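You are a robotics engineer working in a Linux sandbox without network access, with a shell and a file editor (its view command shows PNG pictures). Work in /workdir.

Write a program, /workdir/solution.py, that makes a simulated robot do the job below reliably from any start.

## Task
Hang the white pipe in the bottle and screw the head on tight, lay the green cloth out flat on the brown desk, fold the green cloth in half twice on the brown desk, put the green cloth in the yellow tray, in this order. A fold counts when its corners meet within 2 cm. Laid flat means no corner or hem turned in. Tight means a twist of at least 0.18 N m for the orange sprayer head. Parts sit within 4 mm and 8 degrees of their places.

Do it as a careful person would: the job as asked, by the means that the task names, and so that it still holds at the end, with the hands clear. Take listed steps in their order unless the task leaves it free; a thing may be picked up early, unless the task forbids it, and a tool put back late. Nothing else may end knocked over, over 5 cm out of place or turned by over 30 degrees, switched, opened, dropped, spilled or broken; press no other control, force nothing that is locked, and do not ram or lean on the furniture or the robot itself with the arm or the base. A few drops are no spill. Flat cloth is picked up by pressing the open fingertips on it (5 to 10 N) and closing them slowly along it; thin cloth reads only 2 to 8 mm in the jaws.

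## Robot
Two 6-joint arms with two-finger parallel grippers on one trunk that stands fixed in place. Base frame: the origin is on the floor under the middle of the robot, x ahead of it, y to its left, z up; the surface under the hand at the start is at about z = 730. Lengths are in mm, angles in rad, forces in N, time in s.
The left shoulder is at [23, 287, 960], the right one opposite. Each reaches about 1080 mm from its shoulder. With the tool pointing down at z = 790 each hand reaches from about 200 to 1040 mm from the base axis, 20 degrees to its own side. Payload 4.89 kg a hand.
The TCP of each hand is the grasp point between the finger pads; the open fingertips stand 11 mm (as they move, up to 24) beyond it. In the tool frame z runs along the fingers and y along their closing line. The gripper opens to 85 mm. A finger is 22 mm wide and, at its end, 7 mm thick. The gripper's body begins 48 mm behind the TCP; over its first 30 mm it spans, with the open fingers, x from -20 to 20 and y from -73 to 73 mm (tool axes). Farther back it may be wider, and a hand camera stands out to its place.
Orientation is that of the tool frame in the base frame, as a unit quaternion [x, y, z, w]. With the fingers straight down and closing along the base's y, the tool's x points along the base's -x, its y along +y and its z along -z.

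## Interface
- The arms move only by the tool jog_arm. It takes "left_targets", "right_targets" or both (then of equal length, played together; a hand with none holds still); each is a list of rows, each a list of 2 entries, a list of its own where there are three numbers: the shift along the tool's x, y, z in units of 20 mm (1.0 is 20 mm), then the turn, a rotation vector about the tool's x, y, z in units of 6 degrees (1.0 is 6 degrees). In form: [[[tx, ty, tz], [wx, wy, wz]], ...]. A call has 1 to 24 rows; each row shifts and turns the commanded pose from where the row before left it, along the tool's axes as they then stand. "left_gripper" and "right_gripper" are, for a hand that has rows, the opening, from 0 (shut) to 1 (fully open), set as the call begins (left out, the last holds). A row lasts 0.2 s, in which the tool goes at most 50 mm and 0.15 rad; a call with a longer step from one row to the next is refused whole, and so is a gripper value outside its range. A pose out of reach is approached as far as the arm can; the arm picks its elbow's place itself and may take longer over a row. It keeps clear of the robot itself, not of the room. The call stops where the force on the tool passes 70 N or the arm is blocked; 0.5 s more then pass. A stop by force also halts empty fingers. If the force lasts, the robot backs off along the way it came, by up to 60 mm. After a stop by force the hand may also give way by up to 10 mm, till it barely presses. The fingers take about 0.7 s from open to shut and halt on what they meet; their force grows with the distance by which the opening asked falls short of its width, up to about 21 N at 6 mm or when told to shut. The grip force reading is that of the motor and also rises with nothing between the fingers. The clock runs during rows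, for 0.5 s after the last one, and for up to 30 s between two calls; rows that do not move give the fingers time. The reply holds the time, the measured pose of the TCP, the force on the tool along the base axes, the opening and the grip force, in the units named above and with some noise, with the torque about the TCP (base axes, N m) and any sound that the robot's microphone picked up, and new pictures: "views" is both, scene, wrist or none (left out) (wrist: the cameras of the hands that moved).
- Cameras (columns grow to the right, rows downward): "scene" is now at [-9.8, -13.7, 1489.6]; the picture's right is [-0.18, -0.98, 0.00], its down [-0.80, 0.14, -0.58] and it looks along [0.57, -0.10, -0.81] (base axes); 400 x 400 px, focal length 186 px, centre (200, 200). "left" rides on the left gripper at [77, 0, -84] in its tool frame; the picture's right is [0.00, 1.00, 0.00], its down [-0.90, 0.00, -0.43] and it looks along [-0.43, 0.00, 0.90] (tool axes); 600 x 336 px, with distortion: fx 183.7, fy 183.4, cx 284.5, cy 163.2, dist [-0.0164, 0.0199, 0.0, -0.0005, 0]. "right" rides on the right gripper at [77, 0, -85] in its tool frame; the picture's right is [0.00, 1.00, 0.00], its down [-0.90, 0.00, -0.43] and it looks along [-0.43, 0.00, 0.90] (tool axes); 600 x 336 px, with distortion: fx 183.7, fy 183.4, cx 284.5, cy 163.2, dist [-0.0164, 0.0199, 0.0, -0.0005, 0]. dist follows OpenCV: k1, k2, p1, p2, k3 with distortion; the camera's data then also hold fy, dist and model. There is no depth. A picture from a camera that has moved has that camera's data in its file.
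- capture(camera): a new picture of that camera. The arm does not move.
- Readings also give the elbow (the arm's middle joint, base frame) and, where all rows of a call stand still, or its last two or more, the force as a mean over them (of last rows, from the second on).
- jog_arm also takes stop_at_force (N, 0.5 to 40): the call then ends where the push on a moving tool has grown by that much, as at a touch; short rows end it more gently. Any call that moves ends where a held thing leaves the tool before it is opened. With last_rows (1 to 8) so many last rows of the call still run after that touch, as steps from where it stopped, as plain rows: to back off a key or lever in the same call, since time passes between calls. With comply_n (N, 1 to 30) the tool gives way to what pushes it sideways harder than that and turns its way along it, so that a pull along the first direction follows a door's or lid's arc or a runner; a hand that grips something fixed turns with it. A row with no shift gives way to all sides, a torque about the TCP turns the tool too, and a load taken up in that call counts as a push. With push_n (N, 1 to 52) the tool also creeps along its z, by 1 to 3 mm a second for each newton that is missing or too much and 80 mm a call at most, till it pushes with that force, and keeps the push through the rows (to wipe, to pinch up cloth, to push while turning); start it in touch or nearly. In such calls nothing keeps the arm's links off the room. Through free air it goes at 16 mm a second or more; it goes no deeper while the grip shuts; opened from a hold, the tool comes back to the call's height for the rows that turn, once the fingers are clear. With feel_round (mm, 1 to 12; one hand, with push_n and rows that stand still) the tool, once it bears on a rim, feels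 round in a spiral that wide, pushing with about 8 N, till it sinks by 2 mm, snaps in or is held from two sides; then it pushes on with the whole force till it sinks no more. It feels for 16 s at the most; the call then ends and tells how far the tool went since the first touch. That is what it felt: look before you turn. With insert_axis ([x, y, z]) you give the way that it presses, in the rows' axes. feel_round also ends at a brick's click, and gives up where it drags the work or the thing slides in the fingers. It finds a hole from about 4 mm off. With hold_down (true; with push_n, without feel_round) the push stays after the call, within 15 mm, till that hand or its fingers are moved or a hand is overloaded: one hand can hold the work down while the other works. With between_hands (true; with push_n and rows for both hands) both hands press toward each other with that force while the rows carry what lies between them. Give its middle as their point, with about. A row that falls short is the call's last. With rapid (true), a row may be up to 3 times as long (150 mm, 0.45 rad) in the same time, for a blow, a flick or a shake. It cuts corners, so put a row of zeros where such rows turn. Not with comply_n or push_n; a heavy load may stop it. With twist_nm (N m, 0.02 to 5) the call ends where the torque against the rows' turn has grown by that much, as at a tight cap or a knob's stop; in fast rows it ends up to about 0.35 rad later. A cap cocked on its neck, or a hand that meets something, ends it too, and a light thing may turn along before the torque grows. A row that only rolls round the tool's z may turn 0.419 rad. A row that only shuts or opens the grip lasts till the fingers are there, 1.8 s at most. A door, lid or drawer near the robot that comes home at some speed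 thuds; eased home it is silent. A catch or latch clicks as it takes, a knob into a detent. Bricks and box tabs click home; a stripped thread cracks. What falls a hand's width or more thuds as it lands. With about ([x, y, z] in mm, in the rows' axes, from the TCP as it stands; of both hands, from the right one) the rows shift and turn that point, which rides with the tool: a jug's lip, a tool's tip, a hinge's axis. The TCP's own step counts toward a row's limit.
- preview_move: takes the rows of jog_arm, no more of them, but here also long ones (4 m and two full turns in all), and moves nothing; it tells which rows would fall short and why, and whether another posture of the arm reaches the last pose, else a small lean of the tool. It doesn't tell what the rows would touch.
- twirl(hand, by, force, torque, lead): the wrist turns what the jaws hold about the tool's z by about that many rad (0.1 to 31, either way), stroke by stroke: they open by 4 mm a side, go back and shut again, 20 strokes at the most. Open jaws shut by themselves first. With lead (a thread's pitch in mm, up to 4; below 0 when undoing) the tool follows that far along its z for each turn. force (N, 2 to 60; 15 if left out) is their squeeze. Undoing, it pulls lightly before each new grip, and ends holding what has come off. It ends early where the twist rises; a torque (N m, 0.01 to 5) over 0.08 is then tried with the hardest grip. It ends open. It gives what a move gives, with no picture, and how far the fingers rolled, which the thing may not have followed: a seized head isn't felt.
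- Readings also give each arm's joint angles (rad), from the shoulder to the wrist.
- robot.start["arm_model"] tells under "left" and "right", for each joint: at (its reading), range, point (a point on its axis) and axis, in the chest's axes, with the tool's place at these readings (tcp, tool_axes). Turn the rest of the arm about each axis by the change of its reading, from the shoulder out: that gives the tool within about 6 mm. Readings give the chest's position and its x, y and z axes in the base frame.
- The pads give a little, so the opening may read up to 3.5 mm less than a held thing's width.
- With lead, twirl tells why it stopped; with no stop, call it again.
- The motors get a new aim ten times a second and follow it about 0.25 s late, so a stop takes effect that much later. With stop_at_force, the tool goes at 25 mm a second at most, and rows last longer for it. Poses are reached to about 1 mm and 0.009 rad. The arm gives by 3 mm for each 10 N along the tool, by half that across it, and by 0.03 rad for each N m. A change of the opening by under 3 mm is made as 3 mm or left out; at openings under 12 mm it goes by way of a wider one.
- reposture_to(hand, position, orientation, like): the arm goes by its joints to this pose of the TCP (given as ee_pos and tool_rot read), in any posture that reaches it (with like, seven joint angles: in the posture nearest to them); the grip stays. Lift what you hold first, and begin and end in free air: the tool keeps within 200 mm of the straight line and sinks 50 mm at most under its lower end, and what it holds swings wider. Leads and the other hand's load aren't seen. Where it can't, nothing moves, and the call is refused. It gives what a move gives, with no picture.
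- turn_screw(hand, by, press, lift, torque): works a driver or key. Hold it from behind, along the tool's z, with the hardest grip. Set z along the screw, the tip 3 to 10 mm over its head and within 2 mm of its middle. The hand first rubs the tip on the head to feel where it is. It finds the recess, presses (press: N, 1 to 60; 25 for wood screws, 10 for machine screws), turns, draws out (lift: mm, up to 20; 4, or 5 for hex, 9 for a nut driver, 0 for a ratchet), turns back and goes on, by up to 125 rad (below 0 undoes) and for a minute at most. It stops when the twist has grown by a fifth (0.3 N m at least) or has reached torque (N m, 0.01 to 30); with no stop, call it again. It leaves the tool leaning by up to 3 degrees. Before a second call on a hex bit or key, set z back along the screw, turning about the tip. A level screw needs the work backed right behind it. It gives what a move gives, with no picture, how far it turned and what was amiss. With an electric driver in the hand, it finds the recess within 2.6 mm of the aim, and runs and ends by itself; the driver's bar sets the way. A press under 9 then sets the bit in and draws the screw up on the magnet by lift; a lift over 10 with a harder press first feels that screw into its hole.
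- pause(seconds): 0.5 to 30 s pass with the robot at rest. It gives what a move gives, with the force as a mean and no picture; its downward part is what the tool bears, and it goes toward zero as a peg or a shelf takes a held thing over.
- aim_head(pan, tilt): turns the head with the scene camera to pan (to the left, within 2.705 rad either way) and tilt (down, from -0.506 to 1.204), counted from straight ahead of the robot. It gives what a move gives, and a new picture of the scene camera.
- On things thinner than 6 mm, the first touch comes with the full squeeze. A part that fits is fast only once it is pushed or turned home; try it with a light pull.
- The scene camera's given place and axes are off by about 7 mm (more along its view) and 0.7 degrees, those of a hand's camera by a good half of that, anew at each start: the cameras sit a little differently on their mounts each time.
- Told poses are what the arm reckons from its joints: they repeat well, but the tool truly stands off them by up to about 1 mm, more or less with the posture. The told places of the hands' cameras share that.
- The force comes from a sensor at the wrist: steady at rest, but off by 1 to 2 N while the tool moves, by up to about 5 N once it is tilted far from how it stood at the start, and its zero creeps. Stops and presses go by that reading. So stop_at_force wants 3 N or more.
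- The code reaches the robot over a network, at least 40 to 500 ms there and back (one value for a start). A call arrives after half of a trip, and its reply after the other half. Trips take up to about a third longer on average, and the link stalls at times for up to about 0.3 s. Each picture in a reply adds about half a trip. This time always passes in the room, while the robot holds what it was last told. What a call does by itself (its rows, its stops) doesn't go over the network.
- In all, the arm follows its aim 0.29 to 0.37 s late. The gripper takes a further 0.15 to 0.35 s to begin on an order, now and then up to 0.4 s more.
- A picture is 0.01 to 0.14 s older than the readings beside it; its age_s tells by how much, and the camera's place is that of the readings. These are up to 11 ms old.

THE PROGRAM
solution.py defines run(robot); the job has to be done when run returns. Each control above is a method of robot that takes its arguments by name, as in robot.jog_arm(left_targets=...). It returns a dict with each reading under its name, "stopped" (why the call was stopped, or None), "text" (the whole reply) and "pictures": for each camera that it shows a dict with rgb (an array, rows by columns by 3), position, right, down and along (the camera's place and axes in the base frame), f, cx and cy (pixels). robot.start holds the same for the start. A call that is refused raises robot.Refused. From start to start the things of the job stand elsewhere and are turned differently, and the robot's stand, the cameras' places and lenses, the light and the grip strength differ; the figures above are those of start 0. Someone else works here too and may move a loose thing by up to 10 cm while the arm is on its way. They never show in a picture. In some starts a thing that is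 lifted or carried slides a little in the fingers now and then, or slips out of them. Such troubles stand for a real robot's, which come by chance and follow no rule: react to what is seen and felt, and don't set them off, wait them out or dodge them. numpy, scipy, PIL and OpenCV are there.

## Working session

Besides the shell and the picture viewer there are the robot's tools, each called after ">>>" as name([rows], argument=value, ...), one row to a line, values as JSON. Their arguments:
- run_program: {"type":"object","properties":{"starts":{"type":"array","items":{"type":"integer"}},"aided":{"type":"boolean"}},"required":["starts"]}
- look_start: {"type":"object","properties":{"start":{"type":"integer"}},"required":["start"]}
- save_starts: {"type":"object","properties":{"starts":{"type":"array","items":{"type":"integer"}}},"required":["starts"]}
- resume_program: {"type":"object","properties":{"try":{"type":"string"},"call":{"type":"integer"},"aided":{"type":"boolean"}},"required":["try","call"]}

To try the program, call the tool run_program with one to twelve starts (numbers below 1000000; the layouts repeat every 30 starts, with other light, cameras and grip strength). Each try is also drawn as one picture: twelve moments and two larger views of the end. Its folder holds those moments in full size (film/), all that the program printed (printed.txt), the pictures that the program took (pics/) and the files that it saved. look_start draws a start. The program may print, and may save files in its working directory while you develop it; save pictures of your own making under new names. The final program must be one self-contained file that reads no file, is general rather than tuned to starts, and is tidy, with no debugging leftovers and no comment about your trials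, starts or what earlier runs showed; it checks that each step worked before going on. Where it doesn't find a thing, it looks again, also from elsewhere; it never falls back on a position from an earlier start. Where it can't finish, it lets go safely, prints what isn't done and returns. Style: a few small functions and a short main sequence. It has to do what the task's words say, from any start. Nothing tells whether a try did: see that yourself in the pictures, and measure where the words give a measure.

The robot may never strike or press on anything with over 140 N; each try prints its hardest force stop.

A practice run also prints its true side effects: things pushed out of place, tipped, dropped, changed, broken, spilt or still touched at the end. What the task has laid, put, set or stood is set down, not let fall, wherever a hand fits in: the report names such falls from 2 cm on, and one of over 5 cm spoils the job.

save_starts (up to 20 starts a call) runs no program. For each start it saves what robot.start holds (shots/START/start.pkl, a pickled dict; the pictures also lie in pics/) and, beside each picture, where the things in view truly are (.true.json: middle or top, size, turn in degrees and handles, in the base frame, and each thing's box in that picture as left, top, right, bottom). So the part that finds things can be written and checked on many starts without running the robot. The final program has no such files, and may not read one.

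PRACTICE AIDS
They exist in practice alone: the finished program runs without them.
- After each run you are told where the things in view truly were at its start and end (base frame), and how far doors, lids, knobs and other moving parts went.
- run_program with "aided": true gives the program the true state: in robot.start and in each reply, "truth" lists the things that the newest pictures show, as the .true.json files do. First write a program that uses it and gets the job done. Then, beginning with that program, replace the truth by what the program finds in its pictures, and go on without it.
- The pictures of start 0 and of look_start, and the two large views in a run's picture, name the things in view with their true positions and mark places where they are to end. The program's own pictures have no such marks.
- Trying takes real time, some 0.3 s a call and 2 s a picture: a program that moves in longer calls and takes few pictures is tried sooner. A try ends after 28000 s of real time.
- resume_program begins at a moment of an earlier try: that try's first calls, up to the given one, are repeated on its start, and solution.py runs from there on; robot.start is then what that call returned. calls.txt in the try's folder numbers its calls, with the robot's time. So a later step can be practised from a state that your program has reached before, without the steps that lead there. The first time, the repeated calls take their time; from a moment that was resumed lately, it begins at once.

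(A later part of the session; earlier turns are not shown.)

```bash
cd /workdir/dev; cat f/c_bottle.py f/e_main.py
```

```text
# ---- The tray

ABOVE = NECK + 100
STUB, BODY, LIP, BOTTLE = 10.8, 18.0, 14.5, 53.0


def fly(rig, p, R, grip=None):
    """Takes the right hand to a pose over the tray without touching the bottle."""
    if rig.place("right")[2] < ABOVE - 5:
        rig.go("right", at(rig.place("right"), ABOVE))
    rig.travel({"right": [(at(p, max(p[2], ABOVE)), R), (p, R)]}, grip=grip)
    rig.go("right", p, R)


def sightings(rig, find, around, least):
    """Whatever `find` makes out near a point, from one viewpoint after another."""
    for offset in 2 * [(-40, 0), (-150, 70), (50, -70), (40, 130), (-130, -70), (110, 30)]:
        eye = at(np.clip(around[:2] + offset, [300, -320], [720, 300]), DESK + 360)
        fly(rig, *camera_pose(eye, np.pi, 0.25), grip=85)
        thing = find(rig.look("right"), around)
        tell(rig, find, thing)  #dbg
        if thing.fit > least:
            yield thing
    raise Trouble("could not get at the " + find.__name__.split("_")[1])


class Tray:
    """The tray, the bottle's neck in it, and the place where the tray belongs."""

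    def __init__(self, rig):
        self.rig = rig
        self.place = self.heading = self.neck = self.home = None

    def find(self):
        rig, ahead = self.rig, at(640 * X, DESK)
        patch = yellow_patch(Plan(View(rig.robot.start["pictures"]["scene"]), ahead, 560, RIM, 5.0))
        _, self.place, self.heading = next(sightings(rig, find_tray, patch.mean(0) if len(patch) else ahead, 0.5))
        self.neck = next(sightings(rig, find_bottle, self.place, 0.75)).place
        self.home = self.place

    def look(self, slid=0.0):
        """Finds the tray anew; where someone else has moved it to is where it belongs."""
        _, place, heading = next(sightings(self.rig, find_tray, self.place + slid, 0.5))
        if np.linalg.norm(slid) < 10 and dist(place, self.place) > 35:
            self.home = self.home + place - self.place
        spin = wrap(2 * (heading - self.heading)) / 2
        self.neck = place + turn(UP * spin) @ (self.neck - self.place)
        self.place, self.heading = place, heading

    def rim_grasp(self, by):
        """A place to take the rim that is clear of the bottle and in easy reach all the way."""
        def ease(grasp):
            p, R = grasp
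            parts = np.array([[0, 40, -60], [0, -40, -60], [60, 0, -85]]) @ R.T
            clearance = min(dist(at(p + part, DESK), self.neck) for part in parts)
            in_reach = all(reachable("right", q, R) and q[1] > -450 for q in (p, p + by))
            return min(clearance, 150) + 0.2 * p[1] - 0.1 * p[0] + 999 * in_reach

        sides = [(way(self.heading + k * np.pi / 2), TRAY[k % 2] / 2 - 5) for k in range(4)]
        return max(((at(self.place + half * out + s * normal(out), RIM + 7), tool_down(bearing(out) + side))
                    for out, half in sides for s in (-40, 0, 40) for side in (np.pi / 2, -np.pi / 2)), key=ease)

    def slide(self, goal=None):
        """Slides the tray by its rim to a goal, or back to where it belongs."""
        rig = self.rig
        for _ in range(6):
            by = at(self.home if goal is None else goal, DESK) - self.place
            if np.linalg.norm(by) < 20:
                return
            p, R = self.rim_grasp(by)
            fly(rig, p + 45 * UP, R, 44)
            if rig.go("right", p, R, step=8, stop_at_force=5) and abs(rig.grip("right", 0, 3) - LIP) < 4:
                rig.go("right", p + by, R, step=10)
            log('! rim', rig.width('right'), by[:2].round())  #dbg
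            slid = at(rig.place("right") - p, 0)
            rig.let_go(["right"], 40)
            self.look(slid)
        raise Trouble("the tray would not slide")


# ---- The bottle

POINTING = -2.9


def holds(rig, width):
    return abs(rig.width("right") - width) < 2.5


def look_down(rig, neck, R):
    """The bottle as the right camera sees it from straight above its last known place."""
    fly(rig, at(neck - R @ CAMERA_AT, ABOVE), R)
    bottle = find_bottle(rig.look("right"), neck)  #dbg
    tell(rig, find_bottle, bottle); return bottle  #dbg
    return find_bottle(rig.look("right"), neck)


def find_neck(rig, neck):
    """The bottle's axis, as the mean of looks from two opposite sides."""
    seen = []
    for heading in 4 * [1.0, 1.0 + np.pi]:
        bottle = look_down(rig, neck, tool_down(heading))
        seen = seen[-1:] + [bottle.place] if bottle.fit > 0.75 and dist(bottle.place, neck) < 15 else []
        if len(seen) == 2 and dist(*seen) < 10:
            return np.mean(seen, 0)
        neck = bottle.place if bottle.fit > 0.6 else neck
    raise Trouble("lost sight of the bottle")


def check_neck(rig, neck, R):
    """The bottle's axis, found anew if it has been moved."""
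    return neck if dist(look_down(rig, neck, R).place, neck) < 6 else find_neck(rig, neck)


def pipe_grasp(pipe):
    out = way(pipe.heading)
    R = tool_down(pipe.heading, 0.2 * out)
    p = at(pipe.place + 15.6 * out - 13 * R[:, 2], FLOOR + 27.5)
    return p, rolled("right", p, R, -2.95, 2.95)


def head_grasp(head):
    p = at(head.place, FLOOR + 57)
    return p, min((tool_down(head.heading + a) for a in (0, np.pi)), key=lambda R: abs(posture("right", p, R).roll))


def pick(rig, find, least, grasp, width, around):
    """Picks up the pipe or the head; tells how it lay and where the hand took it."""
    for thing in sightings(rig, find, around, least):
        p, R = grasp(thing)
        fly(rig, p - 80 * R[:, 2], R, 60)
        close = find(rig.look("right"), thing.place)
        tell(rig, find, close)  #dbg
        unmoved = dist(close.place, thing.place) < 9 and abs(wrap(close.heading - thing.heading)) < 0.2
        if not (unmoved if close.fit > least - 0.1 else thing.fit > 0.9):
            continue
        rig.settle("right", p - 40 * R[:, 2], R, width + 20)
        rig.go("right", p, R, step=5, stop_at_force=4)
        if dist(rig.place("right"), p) < 5 and abs(rig.grip("right", 0, 3) - width) < 2.5:
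            rig.go("right", at(p, ABOVE), step=30)
            if holds(rig, width):
                return thing, p, R
        log('! missed', rig.width('right'))  #dbg
        rig.grip("right", width + 20)


def put_back(rig, p, R, width):
    """Sets what the hand may still hold down where it was taken."""
    if rig.width("right") > 3:
        fly(rig, p + 40 * UP, R)
        rig.go("right", p, R, step=4, stop_at_force=4)
        rig.grip("right", width + 20)


def stand_up(rig, neck, top, down):
    """Holds the pipe upright over the neck, as the left camera confirms; tells the hand's rotation, or None."""
    leaning = tool_down(POINTING, -1.3 * way(POINTING))
    rig.go("right", at(neck, NECK + 190), tool_down(POINTING))
    for _ in range(3):
        R = turn(np.cross(leaning @ down, -UP)) @ leaning
        rig.settle("right", at(neck, NECK + 172) - R @ top, R)
        view = rig.look_from("left", at(neck + 280 * Y, 1150), np.pi / 2, 0.95)
        seen = pipe_direction(view, *rig.pose("right"), top, down)
        if seen is None or dist(seen, down) < 0.022:
            break
        down = seen
    rig.park("left")
    return None if seen is None else R


def lower_pipe(rig, neck, top, R):
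    """Lowers the pipe into the bottle and lets go if its flange comes to rest on the neck; tells whether it did."""
    seated = (rig.go("right", at(neck, NECK + 42) - R @ top, R, step=5, stop_at_force=3)
              and not rig.go("right", at(neck, NECK + 6) - R @ top, R, step=2, stop_at_force=4)
              and (rig.place("right") + R @ top)[2] < NECK + 27)
    log('! seat', (rig.place("right") + R @ top)[2] - NECK, seated)  #dbg
    if seated:
        rig.grip("right", 35)
    rig.go("right", at(rig.place("right"), NECK + (100 if seated else 190)), step=15)
    return seated


def hang_pipe(rig, tray):
    for _ in range(5):
        tray.neck = find_neck(rig, tray.neck)
        pipe, p, R = pick(rig, find_pipe, 0.72, pipe_grasp, STUB, tray.place)
        top = R.T @ (at(pipe.place + 12 * way(pipe.heading), FLOOR + 12.5) - p) * [1, 0, 1]
        down = unit(R.T @ (-way(pipe.heading) - 0.07 * UP) * [1, 0, 1])
        tray.neck = check_neck(rig, tray.neck, tool_down(POINTING))
        upright = stand_up(rig, tray.neck, top, down) if holds(rig, STUB) else None
        if upright is not None and lower_pipe(rig, tray.neck, top, upright):
            return
        put_back(rig, p, R, STUB)
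    raise Trouble("the pipe would not go into the bottle")


def hold_bottle(rig, neck):
    toward = way(bearing(neck - BASE["left"]) - 0.15)
    R = tool_down(bearing(-toward), -toward)
    p = at(neck, FLOOR + 84) - 8 * R[:, 2]
    rig.go("left", p - 130 * R[:, 2] + 40 * UP, R, grip=85)
    rig.settle("left", p - 70 * R[:, 2], R)
    rig.go("left", p, R, step=8, stop_at_force=6)
    return abs(rig.grip("left", 0, 3) - BOTTLE) < 4


def leave_bottle(rig):
    if rig.place("left")[2] < ABOVE:
        rig.grip("left", 85)
        rig.withdraw("left", 120)
        rig.park("left")


def head_height(rig):
    return rig.place("right")[2] - NECK


def set_head_on(rig, neck, R):
    """Lowers the held head onto the neck and steadies the bottle; tells whether the head reached the thread."""
    rig.settle("right", at(neck, NECK + 88), R)
    touched = not rig.go("right", at(neck, NECK + 42), R, step=4, stop_at_force=5)
    log('! touch', head_height(rig))  #dbg
    if not (touched and holds(rig, BODY) and head_height(rig) < 65 and hold_bottle(rig, neck)):
        return False
    for _ in range(3):
        if head_height(rig) < 55.7:
            return head_height(rig) > 47
        sank = not rig.jog({"right": [STILL] * 3}, push_n=12, feel_round=5)
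        log('! felt', head_height(rig), sank)  #dbg
        rig.go("right", at(neck, rig.place("right")[2] - 1))
        if sank:
            return head_height(rig) < 57
    return False


def twist(rig, angle, **options):
    n = int(np.ceil(angle / 0.2))
    return rig.jog({"right": [[[0, 0, 0], [0, 0, np.degrees(angle / n) / 6]]] * n + [STILL] * 2}, push_n=8, **options)


def regrip(rig):
    """Takes the head again half a turn back."""
    rig.shift(["right"], 2 * UP)
    rig.grip("right", 50)
    p, R = rig.pose("right")
    rig.travel({"right": [(p + 40 * UP, R @ turn(-UP * a)) for a in (0, np.pi / 2, np.pi)]})
    rig.settle("right", at(p, NECK + 68), R @ turn(-UP * np.pi))
    rig.go("right", at(p, NECK + 49), step=5, stop_at_force=5)
    rig.grip("right", 0, 3)


def tighten(rig):
    """Turns the head until the twist rises, then in small steps until it is firm; tells whether it got there."""
    rig.jog({"right": [STILL] * 3}, push_n=12)
    idle, careful = rig.now["right_torque"][2], 0
    for _ in range(45):
        room = 2.92 - posture("right", *rig.pose("right")).roll
        if room < 0.1:
            regrip(rig)
        elif careful:
            twist(rig, 0.04)
            careful -= 1
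            log('! T', rig.now["right_torque"][2] - idle)  #dbg
            if rig.now["right_torque"][2] - idle > 0.3:
                return True
        elif not twist(rig, min(room, 4.2), twist_nm=0.15):
            careful = 10
    return False


def head_top(rig, neck):
    """How high the head's top stands over the neck, by touch."""
    rig.go("right", at(neck, NECK + 90), grip=0)
    rig.go("right", at(neck, NECK + 60), step=3, stop_at_force=4)
    height = head_height(rig) - FINGERTIP
    rig.go("right", at(neck, ABOVE))
    log('! top', height)  #dbg
    return height


def screw_head(rig, tray):
    for _ in range(6):
        tray.neck = find_neck(rig, tray.neck)
        _, p, R = pick(rig, find_head, 0.62, head_grasp, BODY, tray.place)
        wound = rolled("right", at(tray.neck, ABOVE), tool_down(np.pi), -2.85, -2.85)
        tray.neck = check_neck(rig, tray.neck, wound)
        if set_head_on(rig, tray.neck, wound):
            break
        rig.go("right", at(rig.place("right"), ABOVE + 10))
        leave_bottle(rig)
        put_back(rig, p, R, BODY)
    else:
        raise Trouble("the head would not go onto the neck")
    tight = tighten(rig)
    neck = at(rig.place("right"), DESK)
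    rig.shift(["right"], 2 * UP)
    rig.let_go(["right"])
    down = head_top(rig, neck) < 51
    leave_bottle(rig)
    tray.look()
    tray.neck = neck
    if not (tight and down):
        raise Trouble("the head did not come tight")


# ---- The job

def clear_hands(rig, _tray=None):
    """Sets down what a hand still holds, and parks both."""
    for hand in HANDS:
        if holding(rig, [hand]):
            rig.go(hand, at(rig.place(hand), TOUCH + 10), step=10, stop_at_force=4)
        if rig.place(hand)[2] < ABOVE:
            rig.grip(hand, 50)
            rig.withdraw(hand, 50)
            rig.go(hand, at(rig.place(hand), ABOVE))
    for hand in HANDS:
        rig.park(hand)


def fetch_tray(rig, tray):
    """Slides the tray to where both hands reach the bottle and the cloth has room."""
    rig.park("left")
    tray.find()
    tray.slide([np.clip(510 + (tray.place - tray.neck)[0], 485, 560), -275])


def put_away_cloth(rig, tray):
    """Lays the cloth flat, folds it and puts it in the tray, beginning anew if a step goes wrong."""
    log('! t%d\n! /' % rig.now['t'])  #dbg
    edge = desk_edge(rig)
    log('! edge', edge - true_edge())  #dbg
    for attempts_left in (2, 1, 0):
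        try:
            corners = lay_flat(rig, edge)
            log('! t%d\n! |' % rig.now['t'])  #dbg
            stack = fold_across(rig, fold_lengthwise(rig, corners, edge), edge)
            return put_in_tray(rig, stack, tray, edge)
        except Trouble as trouble:
            log('! AGAIN', trouble)  #dbg
            if rig.now['t'] > 750: raise  #dbg
            if not attempts_left:
                raise
            clear_hands(rig)
            if tray.place[1] > -150:
                take_out(rig, tray)
            tray.slide([tray.place[0], -275])


def return_tray(_rig, tray):
    if tray.home is not None:
        tray.look()
        tray.slide()


def perform(rig, tray, steps):
    """Does the named steps in their order; at the first that fails, prints what is not done."""
    for n, step in enumerate(steps.values()):
        try:
            step(rig, tray)
        except (Trouble, rig.robot.Refused) as trouble:
            log('! TROUBLE', trouble)  #dbg
            print(f"Not done ({trouble}): {'; '.join(list(steps)[n:])}")
            return


def run(robot):
    robot = Spy(robot)  #dbg
    rig = Rig(robot)
    robot.rig = rig  #dbg
    tray = Tray(rig)
    perform(rig, tray, {"bring the tray into reach": fetch_tray,
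                        "hang the pipe in the bottle": hang_pipe,
                        "screw the head on": screw_head,
                        "lay out, fold and put away the cloth": put_away_cloth})
    perform(rig, tray, {"let go": clear_hands, "slide the tray back to its place": return_tray})
    perform(rig, tray, {"clear the hands": clear_hands})
    offs('END', X, Y); log('! t%d' % rig.now['t'])  #dbg
```

```bash
cd /workdir/dev; head -c 29000 f/d_cloth.py
```

```text
# ---- Handling the cloth

BENCH = at([530, 170], DESK)


def survey(rig, around, height, hand="left"):
    """Looks at the cloth from above, keeping the wrist clear of the shelf over the desk's far side."""
    eye = at(np.clip(around[:2], [300, -60], [640 if height > 300 else 760, 650]), DESK + height)
    return Cloth(rig.look_from(hand, eye), around)


def find_cloth(rig):
    """The cloth, looked for from one place over the desk after another."""
    rig.park("right")
    for offset in (0, 0), (150, 200), (200, -150), (-150, 200), (-150, -150):
        try:
            cloth = survey(rig, BENCH + at(offset, 0), 440)
        except Trouble:
            continue
        if dist(cloth.middle, BENCH + at(offset, 0)) > 90 or cloth.area < 30000:
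            return survey(rig, cloth.middle, 280 if cloth.area < 30000 else 440)
        return cloth
    raise Trouble("the cloth is nowhere to be seen")


def desk_edge(rig):
    """The y of the desk's left edge, as seen from straight above it."""
    y = BENCH[1] + 330
    for x in 2 * [520, 440, 600]:
        seen = find_edge(rig.look_from("left", np.array([x, y, DESK + 300])), [x, y])
        if seen is not None and abs(seen - y) < 20:
            return seen
        y = y if seen is None else seen
    raise Trouble("the desk's left edge is nowhere to be seen")


def touch_down(rig, spots, opening, origin=None):
    """Sets the fingertips down at {hand: (point, rotation)}, at a slant if they are to come from an origin."""
    lines = {h: (at(p, TOUCH), UP if origin is None else at(unit((origin - p)[:2]), 1), R)
             for h, (p, R) in spots.items()}
    rig.travel({h: [(at(rig.place(h), max(rig.place(h)[2], 860)), None), (at(p + 22 * up, 860), R), (p + 22 * up, R)]
                for h, (p, up, R) in lines.items()}, grip=opening)
    for hand, (p, up, R) in lines.items():
        rig.go(hand, p - 12 * up, R, step=4, stop_at_force=4)


def drag(rig, spots, by):
    """Slides the cloth along the desk under the shut fingers."""
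    touch_down(rig, spots, 0)
    rig.shift(spots, by, step=12, push_n=4)
    rig.shift(spots, 90 * UP)


def press(rig, corners, middle):
    """Strokes the corners at {hand: (tip, rotation)} down and away from the cloth's middle, ever nearer their tips."""
    for inset in (24, 9):
        spots = {h: (tip + inset * unit(at(middle - tip, 0)), R) for h, (tip, R) in corners.items()}
        touch_down(rig, spots, 0, middle)
        rig.shift(spots, -3 * UP)
        rig.shift(spots, 60 * UP)
        pressed(rig, corners, middle, inset)  #dbg


def holding(rig, hands):
    return all(0.4 < rig.width(h) < 20 for h in hands)


def pinch(rig, spots):
    """Pinches up the cloth at {hand: (point, rotation)}; tells whether each hand holds it."""
    touch_down(rig, spots, 50)
    rig.jog({h: [STILL] * 5 for h in spots}, 0, push_n=7)
    rig.shift(spots, 7 * UP, step=4, grip=0)
    log('! p' + ','.join('%.1f' % rig.width(h) for h in spots))  #dbg
    return holding(rig, spots)


def pinch_corner(rig, hand, corner, k, prefer=np.pi):
    """Pinches a corner with the jaws closing across its side k."""
    along, inward = corner.sides[k], corner.sides[1 - k]
    return pinch(rig, {hand: (corner.place + 16 * along + 20 * inward, across(inward, prefer))})


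def hold_up(rig, turns, middle, span):
    """Lifts the cloth with both hands to `middle` and pulls it taut along y, by `span` at most; tells the span."""
    left, right = map(rig.place, HANDS)
    half, centre, swing = min(dist(left, right), span) * 0.47, (left + right) / 2, bearing(left - right)
    routes = {}
    for hand in HANDS:
        raised = centre + (middle - centre) * [0, 0.4, 0.7] - max(centre[0] - 740, 0) * X
        routes[hand] = [(raised + SIDE[hand] * half * way(swing), None)]
        poses = glide(hand, (at(raised, middle[2]), rig.pose(hand)[1]), (middle, turns[hand]), 3)
        for s, (p, R) in zip((1 / 3, 2 / 3, 1), poses):
            routes[hand].append((p + SIDE[hand] * half * way(swing + s * wrap(np.pi / 2 - swing)), R))
    rig.travel(routes, step=25)
    if not rig.travel({h: [(middle + SIDE[h] * span / 2 * Y, None)] for h in HANDS}, step=3, stop_at_force=3):
        span = dist(*map(rig.place, HANDS)) - 6
        rig.travel({h: [(middle + SIDE[h] * span / 2 * Y, None)] for h in HANDS})
    return span


def fling(rig, turns, span, length, ahead, end):
    """Holds the cloth up and swings it down along x, so that it lands stretched out behind the hands at `end`."""
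    swing = np.array([(-145, 0, 0), (140, 0, -50), (105, 0, -105), (80, 0, -110), (40, 0, -30)])
    swing = swing * [ahead * min(1, length / 220 + 0.1), 0, (length - 5) / 295]
    run = swing[:, 0].sum() * X + 30 * ahead * X
    span = hold_up(rig, turns, at(end - run, TOUCH + length + 30), span)
    ends = {h: at(rig.place(h) + run, TOUCH + 4) for h in HANDS}
    rig.jog({h: [[(step @ rig.pose(h)[1] / 20).tolist(), [0, 0, 0]] for step in swing] for h in HANDS}, rapid=True)
    rig.travel({h: [(p - 8 * ahead * X + 5 * UP, None), (p, None)] for h, p in ends.items()}, step=15)
    log('! S%d' % span)  #dbg
    return span


def clamp(rig, hem, inward, edge, heading):
    """Scoops up a hem that droops over the desk's edge and shuts the left jaws on it; tells their width."""
    p = at(hem + inward * (edge + 14.5 + 10 * abs(inward[0]) - hem[1]) / inward[1], DESK + 7)
    R = tool_down(heading, -1.25 * inward)
    rig.go("left", p - 50 * inward + 100 * UP, R, grip=56)
    rig.settle("left", p - 50 * inward, R)
    if not rig.go("left", p, R, step=6, stop_at_force=5):
        p = rig.place("left") - 4 * inward
        log('! bumped')  #dbg
    log('! s', droop(edge))  #dbg
    rig.go("left", p + 30 * UP, R, step=6, stop_at_force=8)
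    log('! >', droop(edge))  #dbg
    return rig.grip("left", 0, 3)


def unclamp(rig):
    rig.travel({"left": [(rig.place("left") + 9 * UP, None)] * 2}, grip=24)
    rig.withdraw("left", 50, step=15)


# ---- Laying it flat

def facing(corner, k=0):
    """1 or -1, by the way round from a corner's side k to its other side."""
    return np.sign(np.cross(corner.sides[k], corner.sides[1 - k])[2])


def trail(rig, R, path):
    """Lets the cloth hang from the left hand and draws it out along the desk, by a path of (y, height)."""
    rig.park("right")
    route = [(at(BENCH + [-20, y, 0], TOUCH + z), R) for y, z in path]
    rig.travel({"left": [(at(rig.place("left"), 900), None)] + route}, step=28)


def shake_out(rig, tip, inward):
    """Lifts the cloth from behind a curled tip, which a pinch would crease, and drags its lowest corner open."""
    R = across(normal(inward))
    if pinch(rig, {"left": (tip + 45 * inward, R)}):
        trail(rig, turned(R, inward, Y), [(250, 430), (240, 300), (160, 180), (50, 80), (-150, 40)])
    rig.let_go(["left"])


def open_corner(rig, cloth, heaped):
    """An open corner to begin with: one that shows, the tip of a heap drawn out, or one that is shaken out."""
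    for _ in range(8):
        for corner in cloth.corners():
            if corner.fit > 0.72 and dist(corner.place, cloth.tip(-sum(corner.sides))[0]) < 20:
                log('! open%d' % (corner.fit * 100), *corner_errors(corner.place))  #dbg
                return corner
        tip, inward = cloth.tip(unit([0.7 if heaped else 0, 1, 0]))
        if heaped:
            log('! drag')  #dbg
            drag(rig, {"left": (tip + 6 * inward, across(inward))}, -75 * inward)
        cloth = survey(rig, tip - 37 * heaped * inward, 260)
        tip, inward = cloth.tip(-inward)
        for corner in cloth.corners():
            if corner.fit > (0.55 if heaped else 0.66) and dist(corner.place, tip) < 30:
                log('! clean%d' % (corner.fit * 100), *corner_errors(corner.place))  #dbg
                return corner
        log('! shake')  #dbg
        shake_out(rig, tip, inward)
        cloth, heaped = find_cloth(rig), False
    raise Trouble("no corner of the cloth would come out")


def next_corner(corners, held, face):
    """An open corner that shares a side with the held one, and that side; None if there is none."""
    for corner in corners:
        for k in (0, 1):
            straight = corner.sides[k] @ unit(held - corner.place) > (0.7 if facing(corner) == -face else 0.9)
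            if corner.fit > 0.55 and straight and dist(held, corner.place) < SIDES[k] + 5:
                return corner, k


def far_hem(cloth, corners):
    """A place on a straight hem near a corner, else on the cloth's right tip: (place, along, inward, face)."""
    best, spot = 15, None
    for corner in corners:
        for k in (0, 1):
            along, inward = corner.sides[k], corner.sides[1 - k]
            u, v = ((cloth.points - corner.place) @ side for side in (along, inward))
            stray = [v[abs(u - s) < 4].min(initial=99) for s in (52, 70, 88)]
            if np.abs(stray).max() < best:
                best = np.abs(stray).max()
                log('! hk%d/%d' % (k, best))  #dbg
                place = corner.place + 70 * along + (stray[1] + 15) * inward
                spot = place, along, inward + along / 2, facing(corner, k)
    tip, inward = cloth.tip(-Y)
    return spot or (tip + 45 * inward, normal(inward), inward, 1)


def unfurl(rig, first):
    """Opens the cloth from one corner; tells which way it was flung by two, or 0 if it did not come to that."""
    pinch_corner(rig, "left", first, 1)
    inward, face, R, trailed = unit(sum(first.sides)), facing(first), rig.pose("left")[1], False
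    for step in range(7):
        if not holding(rig, ["left"]):
            break
        if not trailed:
            trail(rig, turned(R, inward, (0, 2, -2, 0)[step // 2] * X - Y),
                  [(-120, 430), (-100, 380), (60, 275), (190, 140), (265, 40)])
        trailed = not trailed
        cloth = survey(rig, BENCH - [20, 40, 0], 330 if trailed else 400, "right")
        held = at(rig.place("left"), DESK)
        corners = [c for c in cloth.corners() if c.fit > 0.5 and dist(c.place, held) > 210]
        if next_corner(corners, held, face):
            corner, k = next_corner(corners, held, face)
            log('! B%d' % k)  #dbg
            if pinch_corner(rig, "right", corner, k):
                ahead, trailed = facing(corner, k), True
                turns = {"left": turned(R, inward, -Y - ahead * X),
                         "right": turned(rig.pose("right")[1], corner.sides[k], Y)}
                span = fling(rig, turns, SIDES[k] + 10, SIDES[1 - k] - 15, ahead, BENCH + (20 + 190 * ahead) * X)
                if span < SIDES[k] - 25 and holding(rig, ["right"]):
                    return ahead
            rig.let_go(["right"])
        elif trailed:
            spot, along, into, ahead = far_hem(cloth, [c for c in corners if dist(c.place, held) > 280])
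            log('! hem')  #dbg
            if dist(spot, held) > 210 and pinch(rig, {"right": (spot, across(along))}):
                turns = {"left": turned(R, inward, -Y), "right": turned(rig.pose("right")[1], into, Y)}
                fling(rig, turns, 380, 245, ahead, BENCH + (5 + 155 * ahead) * X)
            rig.let_go(["right"])
    return 0


def open_side(cloth):
    """The best side with both corners open: (corner for the left hand, for the right, side), or None."""
    best, side = 0, None
    for pair in combinations([c for c in cloth.corners() if c.fit > 0.5], 2):
        a, b = sorted(pair, key=lambda corner: -corner.place[1])
        chord = unit(b.place - a.place)
        for k in (0, 1):
            straight = min(a.sides[k] @ chord, -b.sides[k] @ chord)
            score = a.fit + b.fit + straight + 0.3 * abs(chord[1])
            if (score > best and straight > 0.8 and -60 < dist(a.place, b.place) - SIDES[k] < 20
                    and a.sides[1 - k] @ b.sides[1 - k] > 0):
                best, side = score, (a, b, k)
    return side


def spread(rig, a, b, k, turn_over):
    """Takes two corners and flings the cloth out; tells which way, or 0 if a hand missed."""
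    corners = dict(zip(HANDS, (a, b)))
    if not all(pinch_corner(rig, h, corners[h], k, np.pi - SIDE[h] * 0.5) for h in HANDS):
        return 0
    ahead = facing(b, k) * (-1 if turn_over else 1)
    turns = {h: turned(rig.pose(h)[1], corners[h].sides[k], -SIDE[h] * Y) for h in HANDS}
    fling(rig, turns, SIDES[k] - 34, SIDES[1 - k] - 15, ahead, BENCH + (20 + 190 * ahead) * X)
    return ahead


def tug(rig, box, back):
    """Draws the hem that landed first back a little, which pulls out a pleat."""
    hem = box.middle + (box.depth / 2 - 20) * back
    drag(rig, {h: (hem + SIDE[h] * (box.width / 2 - 35) * box.left, tool_down(np.pi)) for h in HANDS}, 50 * back)


def lies_flat(cloth, slack):
    short, long = sorted(cloth.box()[3:])
    log('! [%dx%d g%d a%d]' % (*cloth.box()[3:], cloth.gap(), cloth.area / SIDES[0] / SIDES[1] * 100), opened())  #dbg
    return (short > SIDES[0] - 9 - slack and long > SIDES[1] - 9 - slack and cloth.gap() < 17 + slack
            and cloth.area > 0.89 * SIDES[0] * SIDES[1] - 300 * slack)


def end_turns(along):
    """The rotations with which the hands take the two ends of a line that runs towards the left hand."""
    return {h: across(normal(along), np.pi - SIDE[h] * 0.5) for h in HANDS}


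def inspect_corners(rig, middle, along):
    """Each hand looks closely at one end of the spread cloth; tells where the corners lie and how open they are."""
    outward = np.array([[SIDE[h] * along, s * normal(along)] for h in HANDS for s in (1, -1)])
    ideal = middle + np.array(SIDES[::-1]) / 2 @ outward
    ends = dict(zip(HANDS, ideal.reshape(2, 2, 3).mean(1)))
    rig.travel({h: [(at(ends[h], 880), R)] for h, R in end_turns(along).items()}, grip=85)
    seen = {h: Cloth(rig.look(h), ends[h]).corners() for h in HANDS}
    found = [next((c for c in seen[HANDS[k // 2]] if dist(c.place, p) < 35), Corner(0, p, None))
             for k, p in enumerate(ideal)]
    places, fits = np.array([c.place for c in found]), np.array([c.fit for c in found])
    log('! fits', *(fits * 100).astype(int), 'sides', *[int(dist(places[a], places[b])) for a, b in ((0, 1), (2, 3), (0, 2), (1, 3))], 'true', *true_sides(places))  #dbg
    return places, fits


def smooth_corners(rig, box):
    """Presses the corners down; tells where they lie, or None if one is turned in."""
    along = box.left if box.width > box.depth else box.ahead
    places, fits = inspect_corners(rig, box.middle, along)
    if fits.min() < 0.45:
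        return None
    for k in (0, 1):
        press(rig, {h: (places[2 * n + k], end_turns(along)[h]) for n, h in enumerate(HANDS)}, box.middle)
    places, fits = inspect_corners(rig, box.middle, along)
    return places if fits.min() > 0.45 else None


def lay_flat(rig, edge):
    """Lays the cloth out flat; tells where its corners lie, those for the left hand first."""
    cloth, spreads = find_cloth(rig), 0
    for attempt in range(10):
        if rig.now['t'] > 900: raise Trouble('time')  #dbg
        if cloth.tip(Y)[0][1] > edge - 85 and cloth.middle[1] > BENCH[1] + 80 or not 330 < cloth.middle[0] < 690:
            log('! recentre')  #dbg
            by = at(BENCH - cloth.middle, 0)
            drag(rig, {"left": ((cloth.tip(unit(by))[0] + cloth.middle) / 2, tool_down(np.pi))}, by)
            cloth = find_cloth(rig)
        side = open_side(cloth) if cloth.area > 36000 and spreads < 3 else None
        if side:
            ahead, spreads = spread(rig, *side, turn_over=spreads == 1), spreads + 1
        else:
            ahead, spreads = unfurl(rig, open_corner(rig, cloth, heaped=attempt == 0 and cloth.area < 26000)), 0
        rig.let_go(HANDS)
        cloth = find_cloth(rig)
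        if ahead and lies_flat(cloth, 22):
            tug(rig, cloth.box(), -ahead * cloth.box().ahead)
            cloth = find_cloth(rig)
        if lies_flat(cloth, 2 * attempt):
            corners = smooth_corners(rig, cloth.box())
            if corners is not None:
                return corners
            cloth = find_cloth(rig)
    raise Trouble("the cloth would not lie flat")


# ---- Folding it

STRIP, STACK = SIDES[0] / 2, SIDES[1] / 2 - 5


def fold_lengthwise(rig, corners, edge):
    """Lifts the cloth by its middle line and lays it down doubled, its left end over the desk's edge."""
    left, right = corners.reshape(2, 2, 3).mean(1)
    along, turns = unit(left - right), end_turns(left - right)
    if not pinch(rig, {"left": (left - 16 * along, turns["left"]), "right": (right + 16 * along, turns["right"])}):
        raise Trouble("the cloth slipped from a hand")
    turns = {h: turned(R, along, Y) for h, R in turns.items()}
    y = edge + 23 - SIDES[1] / 2
    x = next(x for x in range(620, 0, -10) if reachable("right", at([x, y - 143], TOUCH), turns["right"]))
    fling(rig, turns, SIDES[1] - 32, STRIP - 15, 1, at([x, min(y - 45, 340)], DESK))
    log('! F0', pairs())  #dbg
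    rig.shift(HANDS, (edge + 5 - rig.place("left")[1]) * Y, step=10)
    rig.let_go(HANDS, 35)
    rig.park("right")
    strip = survey(rig, at([x - STRIP / 2, y + 30], DESK), 300)
    box = strip.box()
    log('! F1', pairs(), '[%dx%d g%d] over%d' % (box.depth, box.width, strip.gap(), strip.tip(Y)[0][1] - edge), droop(edge))  #dbg
    if not (abs(box.depth - STRIP) < 12 and abs(box.width - SIDES[1]) < 22 and strip.gap() < 24):
        raise Trouble("the first fold came out uneven")
    return strip


def fold_across(rig, strip, edge):
    """Takes the strip's left end and lays it on the right one; tells where the four corners then lie."""
    _, ahead, left, _, _ = strip.box()
    first, last = (strip.corner_towards(s * left - ahead) for s in (1, -1))
    log('! err', *corner_errors(first, last))  #dbg
    width = clamp(rig, first + STRIP / 2 * ahead, -left, edge, bearing(-ahead))
    log('! w%.1f' % width)  #dbg
    if not 1.6 < width < 4:
        raise Trouble("the strip's end did not come between the jaws")
    start, R = rig.fingertips("left"), rig.pose("left")[1]
    end = at(start + (26 + (last - start) @ left) * left, DESK + 14)
    log('! bite%d' % (SIDES[1] - 13 - (start - last) @ left))  #dbg
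    rise = 0.375 * dist(start, end) * UP
    arc = [tip_pose(start + (end - start) * (1 - np.cos(np.pi * s)) / 2 + rise * np.sin(np.pi * s),
                    turn(1.9 * s * ahead) @ R) for s in np.arange(1, 13) / 12]
    rig.travel({"left": arc}, step=18)
    offs('arc', -left, ahead)  #dbg
    unclamp(rig)
    offs('F2', -left, ahead)  #dbg
    middle = last + 50 * (ahead + left)
    press(rig, {"left": (last, across(ahead + left))}, middle)
    stack = survey(rig, middle, 230)
    box = stack.box()
    offs('P', -left, ahead); log('! [%dx%d g%d]' % (box.depth, box.width, stack.gap()), *['%d:%d/%d' % (c.fit * 100, (c.place - last) @ left, (c.place - last) @ ahead) for c in stack.corners()[:2]], 'K%d/%d' % ((stack.corner_towards(-left - ahead) - last) @ left, (stack.corner_towards(-left - ahead) - last) @ ahead))  #dbg
    if box.depth > STRIP + 18 or box.width > STACK:
        raise Trouble("the second fold came out uneven")
    return stack


# ---- Putting it in the tray

def shove(rig, middle, ahead, pivot, angle, run):
    """Pushes the stack from behind its first fold: clockwise round the pivot by `angle`, then straight on."""
    R = across(normal(ahead), np.pi + angle / 2)
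    start = middle - (STRIP / 2 + 23) * ahead
    touch_down(rig, {"left": (start, R)}, 80)
    start = at(start, rig.place("left")[2])
    turns = [turn(-UP * a) for a in np.linspace(0, angle, int(angle / 0.07) + 2)]
    poses = [(start, R)] + [(pivot + Q @ (start + 12 * ahead - pivot), Q @ R) for Q in turns]
    (p, R), ahead = poses[-1], turns[-1] @ ahead
    poses += [(p + s * ahead, R) for s in np.linspace(0, run, int(run / 12) + 2)[1:]]
    rig.jog({"left": to_rows(poses)}, push_n=2)
    rig.shift(["left"], 4 * UP - 8 * ahead)
    rig.shift(["left"], 60 * UP)


def corners_over_edge(rig, stack, onward, edge):
    """Turns the stack until its four corners stand out over the desk's edge; tells where, and which way it faces."""
    for _ in range(5):
        box = stack.box()
        ahead = max((box.ahead, box.left, -box.ahead, -box.left), key=lambda side: side @ onward)
        corner = stack.corner_towards(ahead + normal(ahead))
        offs('moved', normal(ahead), -ahead); log('! over%d h%.2f' % (corner[1] - edge, bearing(ahead)), *corner_errors(corner))  #dbg
        if corner[1] > edge + 20:
            return corner, ahead
        middle = corner - STACK / 2 * normal(ahead) + (((stack.points - corner) @ ahead).min() + STRIP / 2) * ahead
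        angle, pivot = wrap(bearing(ahead) - 1.05), middle - 90 * normal(ahead)
        angle *= angle > 0.2
        corner, onward = pivot + turn(-UP * angle) @ (corner - pivot), turn(-UP * angle) @ ahead
        run = max((edge + 29 - corner[1]) / onward[1], 0)
        log('! run%d' % run)  #dbg
        shove(rig, middle, ahead, pivot, angle, run)
        stack = survey(rig, corner + run * onward - 30 * Y, 230)
    raise Trouble("the folded cloth would not slide")


def landing(tray):
    """The left hand's way down into the tray, its camera turned away from the bottle."""
    u, v = (side * np.sign(side @ (tray.neck - tray.place)) for side in (way(tray.heading), normal(way(tray.heading))))
    middle = tray.place - 32 * u - 3 * v
    for slant in sorted(np.arange(-0.5, 0.5, 0.02), key=abs):
        back, heading = turn(UP * slant) @ unit(v - u), bearing(-u - v) + slant
        poses = [tip_pose(at(middle + s * back, FLOOR + z), tool_down(heading, -lean * back))
                 for s, z, lean in ((50, 420, 0), (128, 300, 0), (128, 192, 0), (-64, 30, 0.55))]
        rolls = [posture("left", *pose).roll for pose in poses]
        if max(np.abs(rolls)) < 3 and np.ptp(rolls) < 2:
            log('! slant%.2f' % slant)  #dbg
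            return poses
    raise Trouble("the tray is out of reach")


def take_out(rig, tray):
    """Carries the cloth back to the desk if it lies in the tray."""
    cloth = survey(rig, (3 * tray.place + BENCH) / 4, 400)
    if dist(cloth.middle, tray.place) > 120:
        return
    spot = min(cloth.points, key=lambda p: dist(p, tray.place + (tray.place - tray.neck) / 5))
    R = tool_down(bearing(tray.place - tray.neck))
    rig.go("left", at(spot, ABOVE), R)
    pinch(rig, {"left": (spot, R)})
    route = [at(spot, 1180), at(BENCH, 1100), at(BENCH + 120 * Y, TOUCH + 30)]
    rig.travel({"left": [(p, R) for p in route]}, step=25)
    rig.let_go(["left"])
    rig.park("left")


def put_in_tray(rig, stack, tray, edge):
    corner, ahead = corners_over_edge(rig, stack, -X, edge)
    tray.look()
    tray.slide([495, -25])
    rig.go("right", [380, -400, 1200], tool_down(np.pi))
    carry(rig, *corners_over_edge(rig, survey(rig, corner - 30 * Y, 230), ahead, edge), tray, edge)


def carry(rig, corner, ahead, tray, edge):
    """Clamps the four corners together, lets the stack hang from them and lays it down in the tray."""
    inward = -unit(ahead + normal(ahead))
    heading = bearing(-normal(inward))
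    width = clamp(rig, corner, inward, edge, heading)
    log('! w%.1f' % width); offs('clamp', -inward, normal(inward))  #dbg
    if not 2 < width < 8:
        raise Trouble("the folded cloth did not come between the jaws")
    bite = (rig.fingertips("left") - corner) @ inward
    rise = [(at(rig.place("left") + s * inward, TOUCH + z), tool_down(heading, -lean * inward))
            for s, z, lean in ((20, 65, 0.6), (115, 170, 0), (155, 230, 0), (155, 420, 0))]
    over, *down = landing(tray)
    rig.travel({"left": rise + [over]}, step=22)
    rig.look('left'); offs('air', rig.pose('left')[1][:, 2] * -1, rig.pose('left')[1][:, 0])  #dbg
    if not holding(rig, ["left"]):
        raise Trouble("the folded cloth slipped out")
    rig.travel({"left": down}, step=12)
    offs('down', unit(at(down[-1][0] - down[-2][0], 0)), -normal(unit(at(down[-1][0] - down[-2][0], 0))))  #dbg
    spot, back = rig.fingertips("left"), unit(at(down[-2][0] - down[-1][0], 0))
    unclamp(rig)
    G['frame'] = -back, normal(back); offs('T0', *G['frame']); log('! bite%d/%d' % (bite, safe(lambda: (spot - TK().mean(0)) @ back)() or 0))  #dbg
    rig.travel({"left": [(at(p, ABOVE + 20), over[1]) for p in (rig.place("left"), spot)]})
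    press(rig, {"left": (spot - (bite + 6) * back, over[1])}, spot + 60 * back)
    rig.go("left", at(spot, ABOVE + 20))
    cloth = survey(rig, tray.place, 350)
    offs('T', *G['frame']); log('! [%dx%d g%d]' % (*cloth.box()[3:], cloth.gap()))  #dbg
    if max(cloth.box()[3:]) > STRIP + 16 or cloth.gap() > 35 or dist(cloth.middle, tray.place) > 70:
        raise Trouble("the cloth did not land neatly in the tray")
    rig.park("left")
```

```bash
cd /workdir/dev; tail -c +29001 f/d_cloth.py; cat /tmp/v.py
```

```text
import pickle,numpy as np,cv2
D=pickle.load(open('/workdir/tmp/tips.pkl','rb'))
for d in D: d['in']=(d['off'][0]+d['off'][1])/2**.5; d['L']=np.log(cv2.GaussianBlur(d['rgb'].astype(np.float32),(0,0),2)+8)
D.sort(key=lambda d:-d['in'])
I=lambda a,b:slice(int((a+14)*2),int((b+14)*2))
def prof(d,lo=3,hi=11):
    L=d['L']; desk=np.median(np.vstack([L[I(-12,-6),I(-12,15)].reshape(-1,3),L[I(-12,15),I(-12,-6)].reshape(-1,3)]),0)
    return L-desk
def chroma(X): return np.linalg.norm(X-X.mean(-1,keepdims=True),axis=-1)
def f1(d,a=3,b=11):
    X=np.linalg.norm(prof(d),axis=-1); return X[I(a,b),I(a,b)].mean()/X[I(a,b),I(a+27,b+27)].mean()
def f2(d,a=3,b=12):
    X=prof(d); g=X[...,1]-X[...,0]; return g[I(a,b),I(a+2,b+2)].mean()/g[I(a,b),I(a+29,b+29)].mean()
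def f3(d,a=4,b=12):
    X=prof(d); g=X[...,1]-X[...,0]; return g[I(a,b),I(a,b)].mean()/g[I(14,45),I(14,45)].mean()
def f4(d):
    X=prof(d); g=X[...,1]-X[...,0]; g=g/g[I(14,45),I(14,45)].mean(); u,v=np.indices(g.shape)*.5-14
    m=(g>0.35)&(u>-4)&(v>-4); return np.sort((u+v)[m])[30]/100
def f5(d):
    X=prof(d); g=X[...,1]-X[...,0]; g=g/g[I(14,45),I(14,45)].mean(); u,v=np.indices(g.shape)*.5-14
    m=(g>0.25)&(u>-4)&(v>-4); return np.sort((u+v)[m])[30]/100
for name,f,s in (('f1',f1,1),('f2',f2,1),('f3',f3,1),('f4',f4,-1),('f5',f5,-1)):
    v=np.array([f(d) for d in D]); i=np.array([d['in'] for d in D]); S=lambda x:sorted((x*100).astype(int).tolist())[::s]
    print(name,'bad(>=14):',(v[i>=14]*100).astype(int).tolist()); print('   8..14:',S(v[(i<14)&(i>=8)])); print('   good worst:',S(v[i<8])[:30],'median',int(np.median(v[i<8])*100))
```

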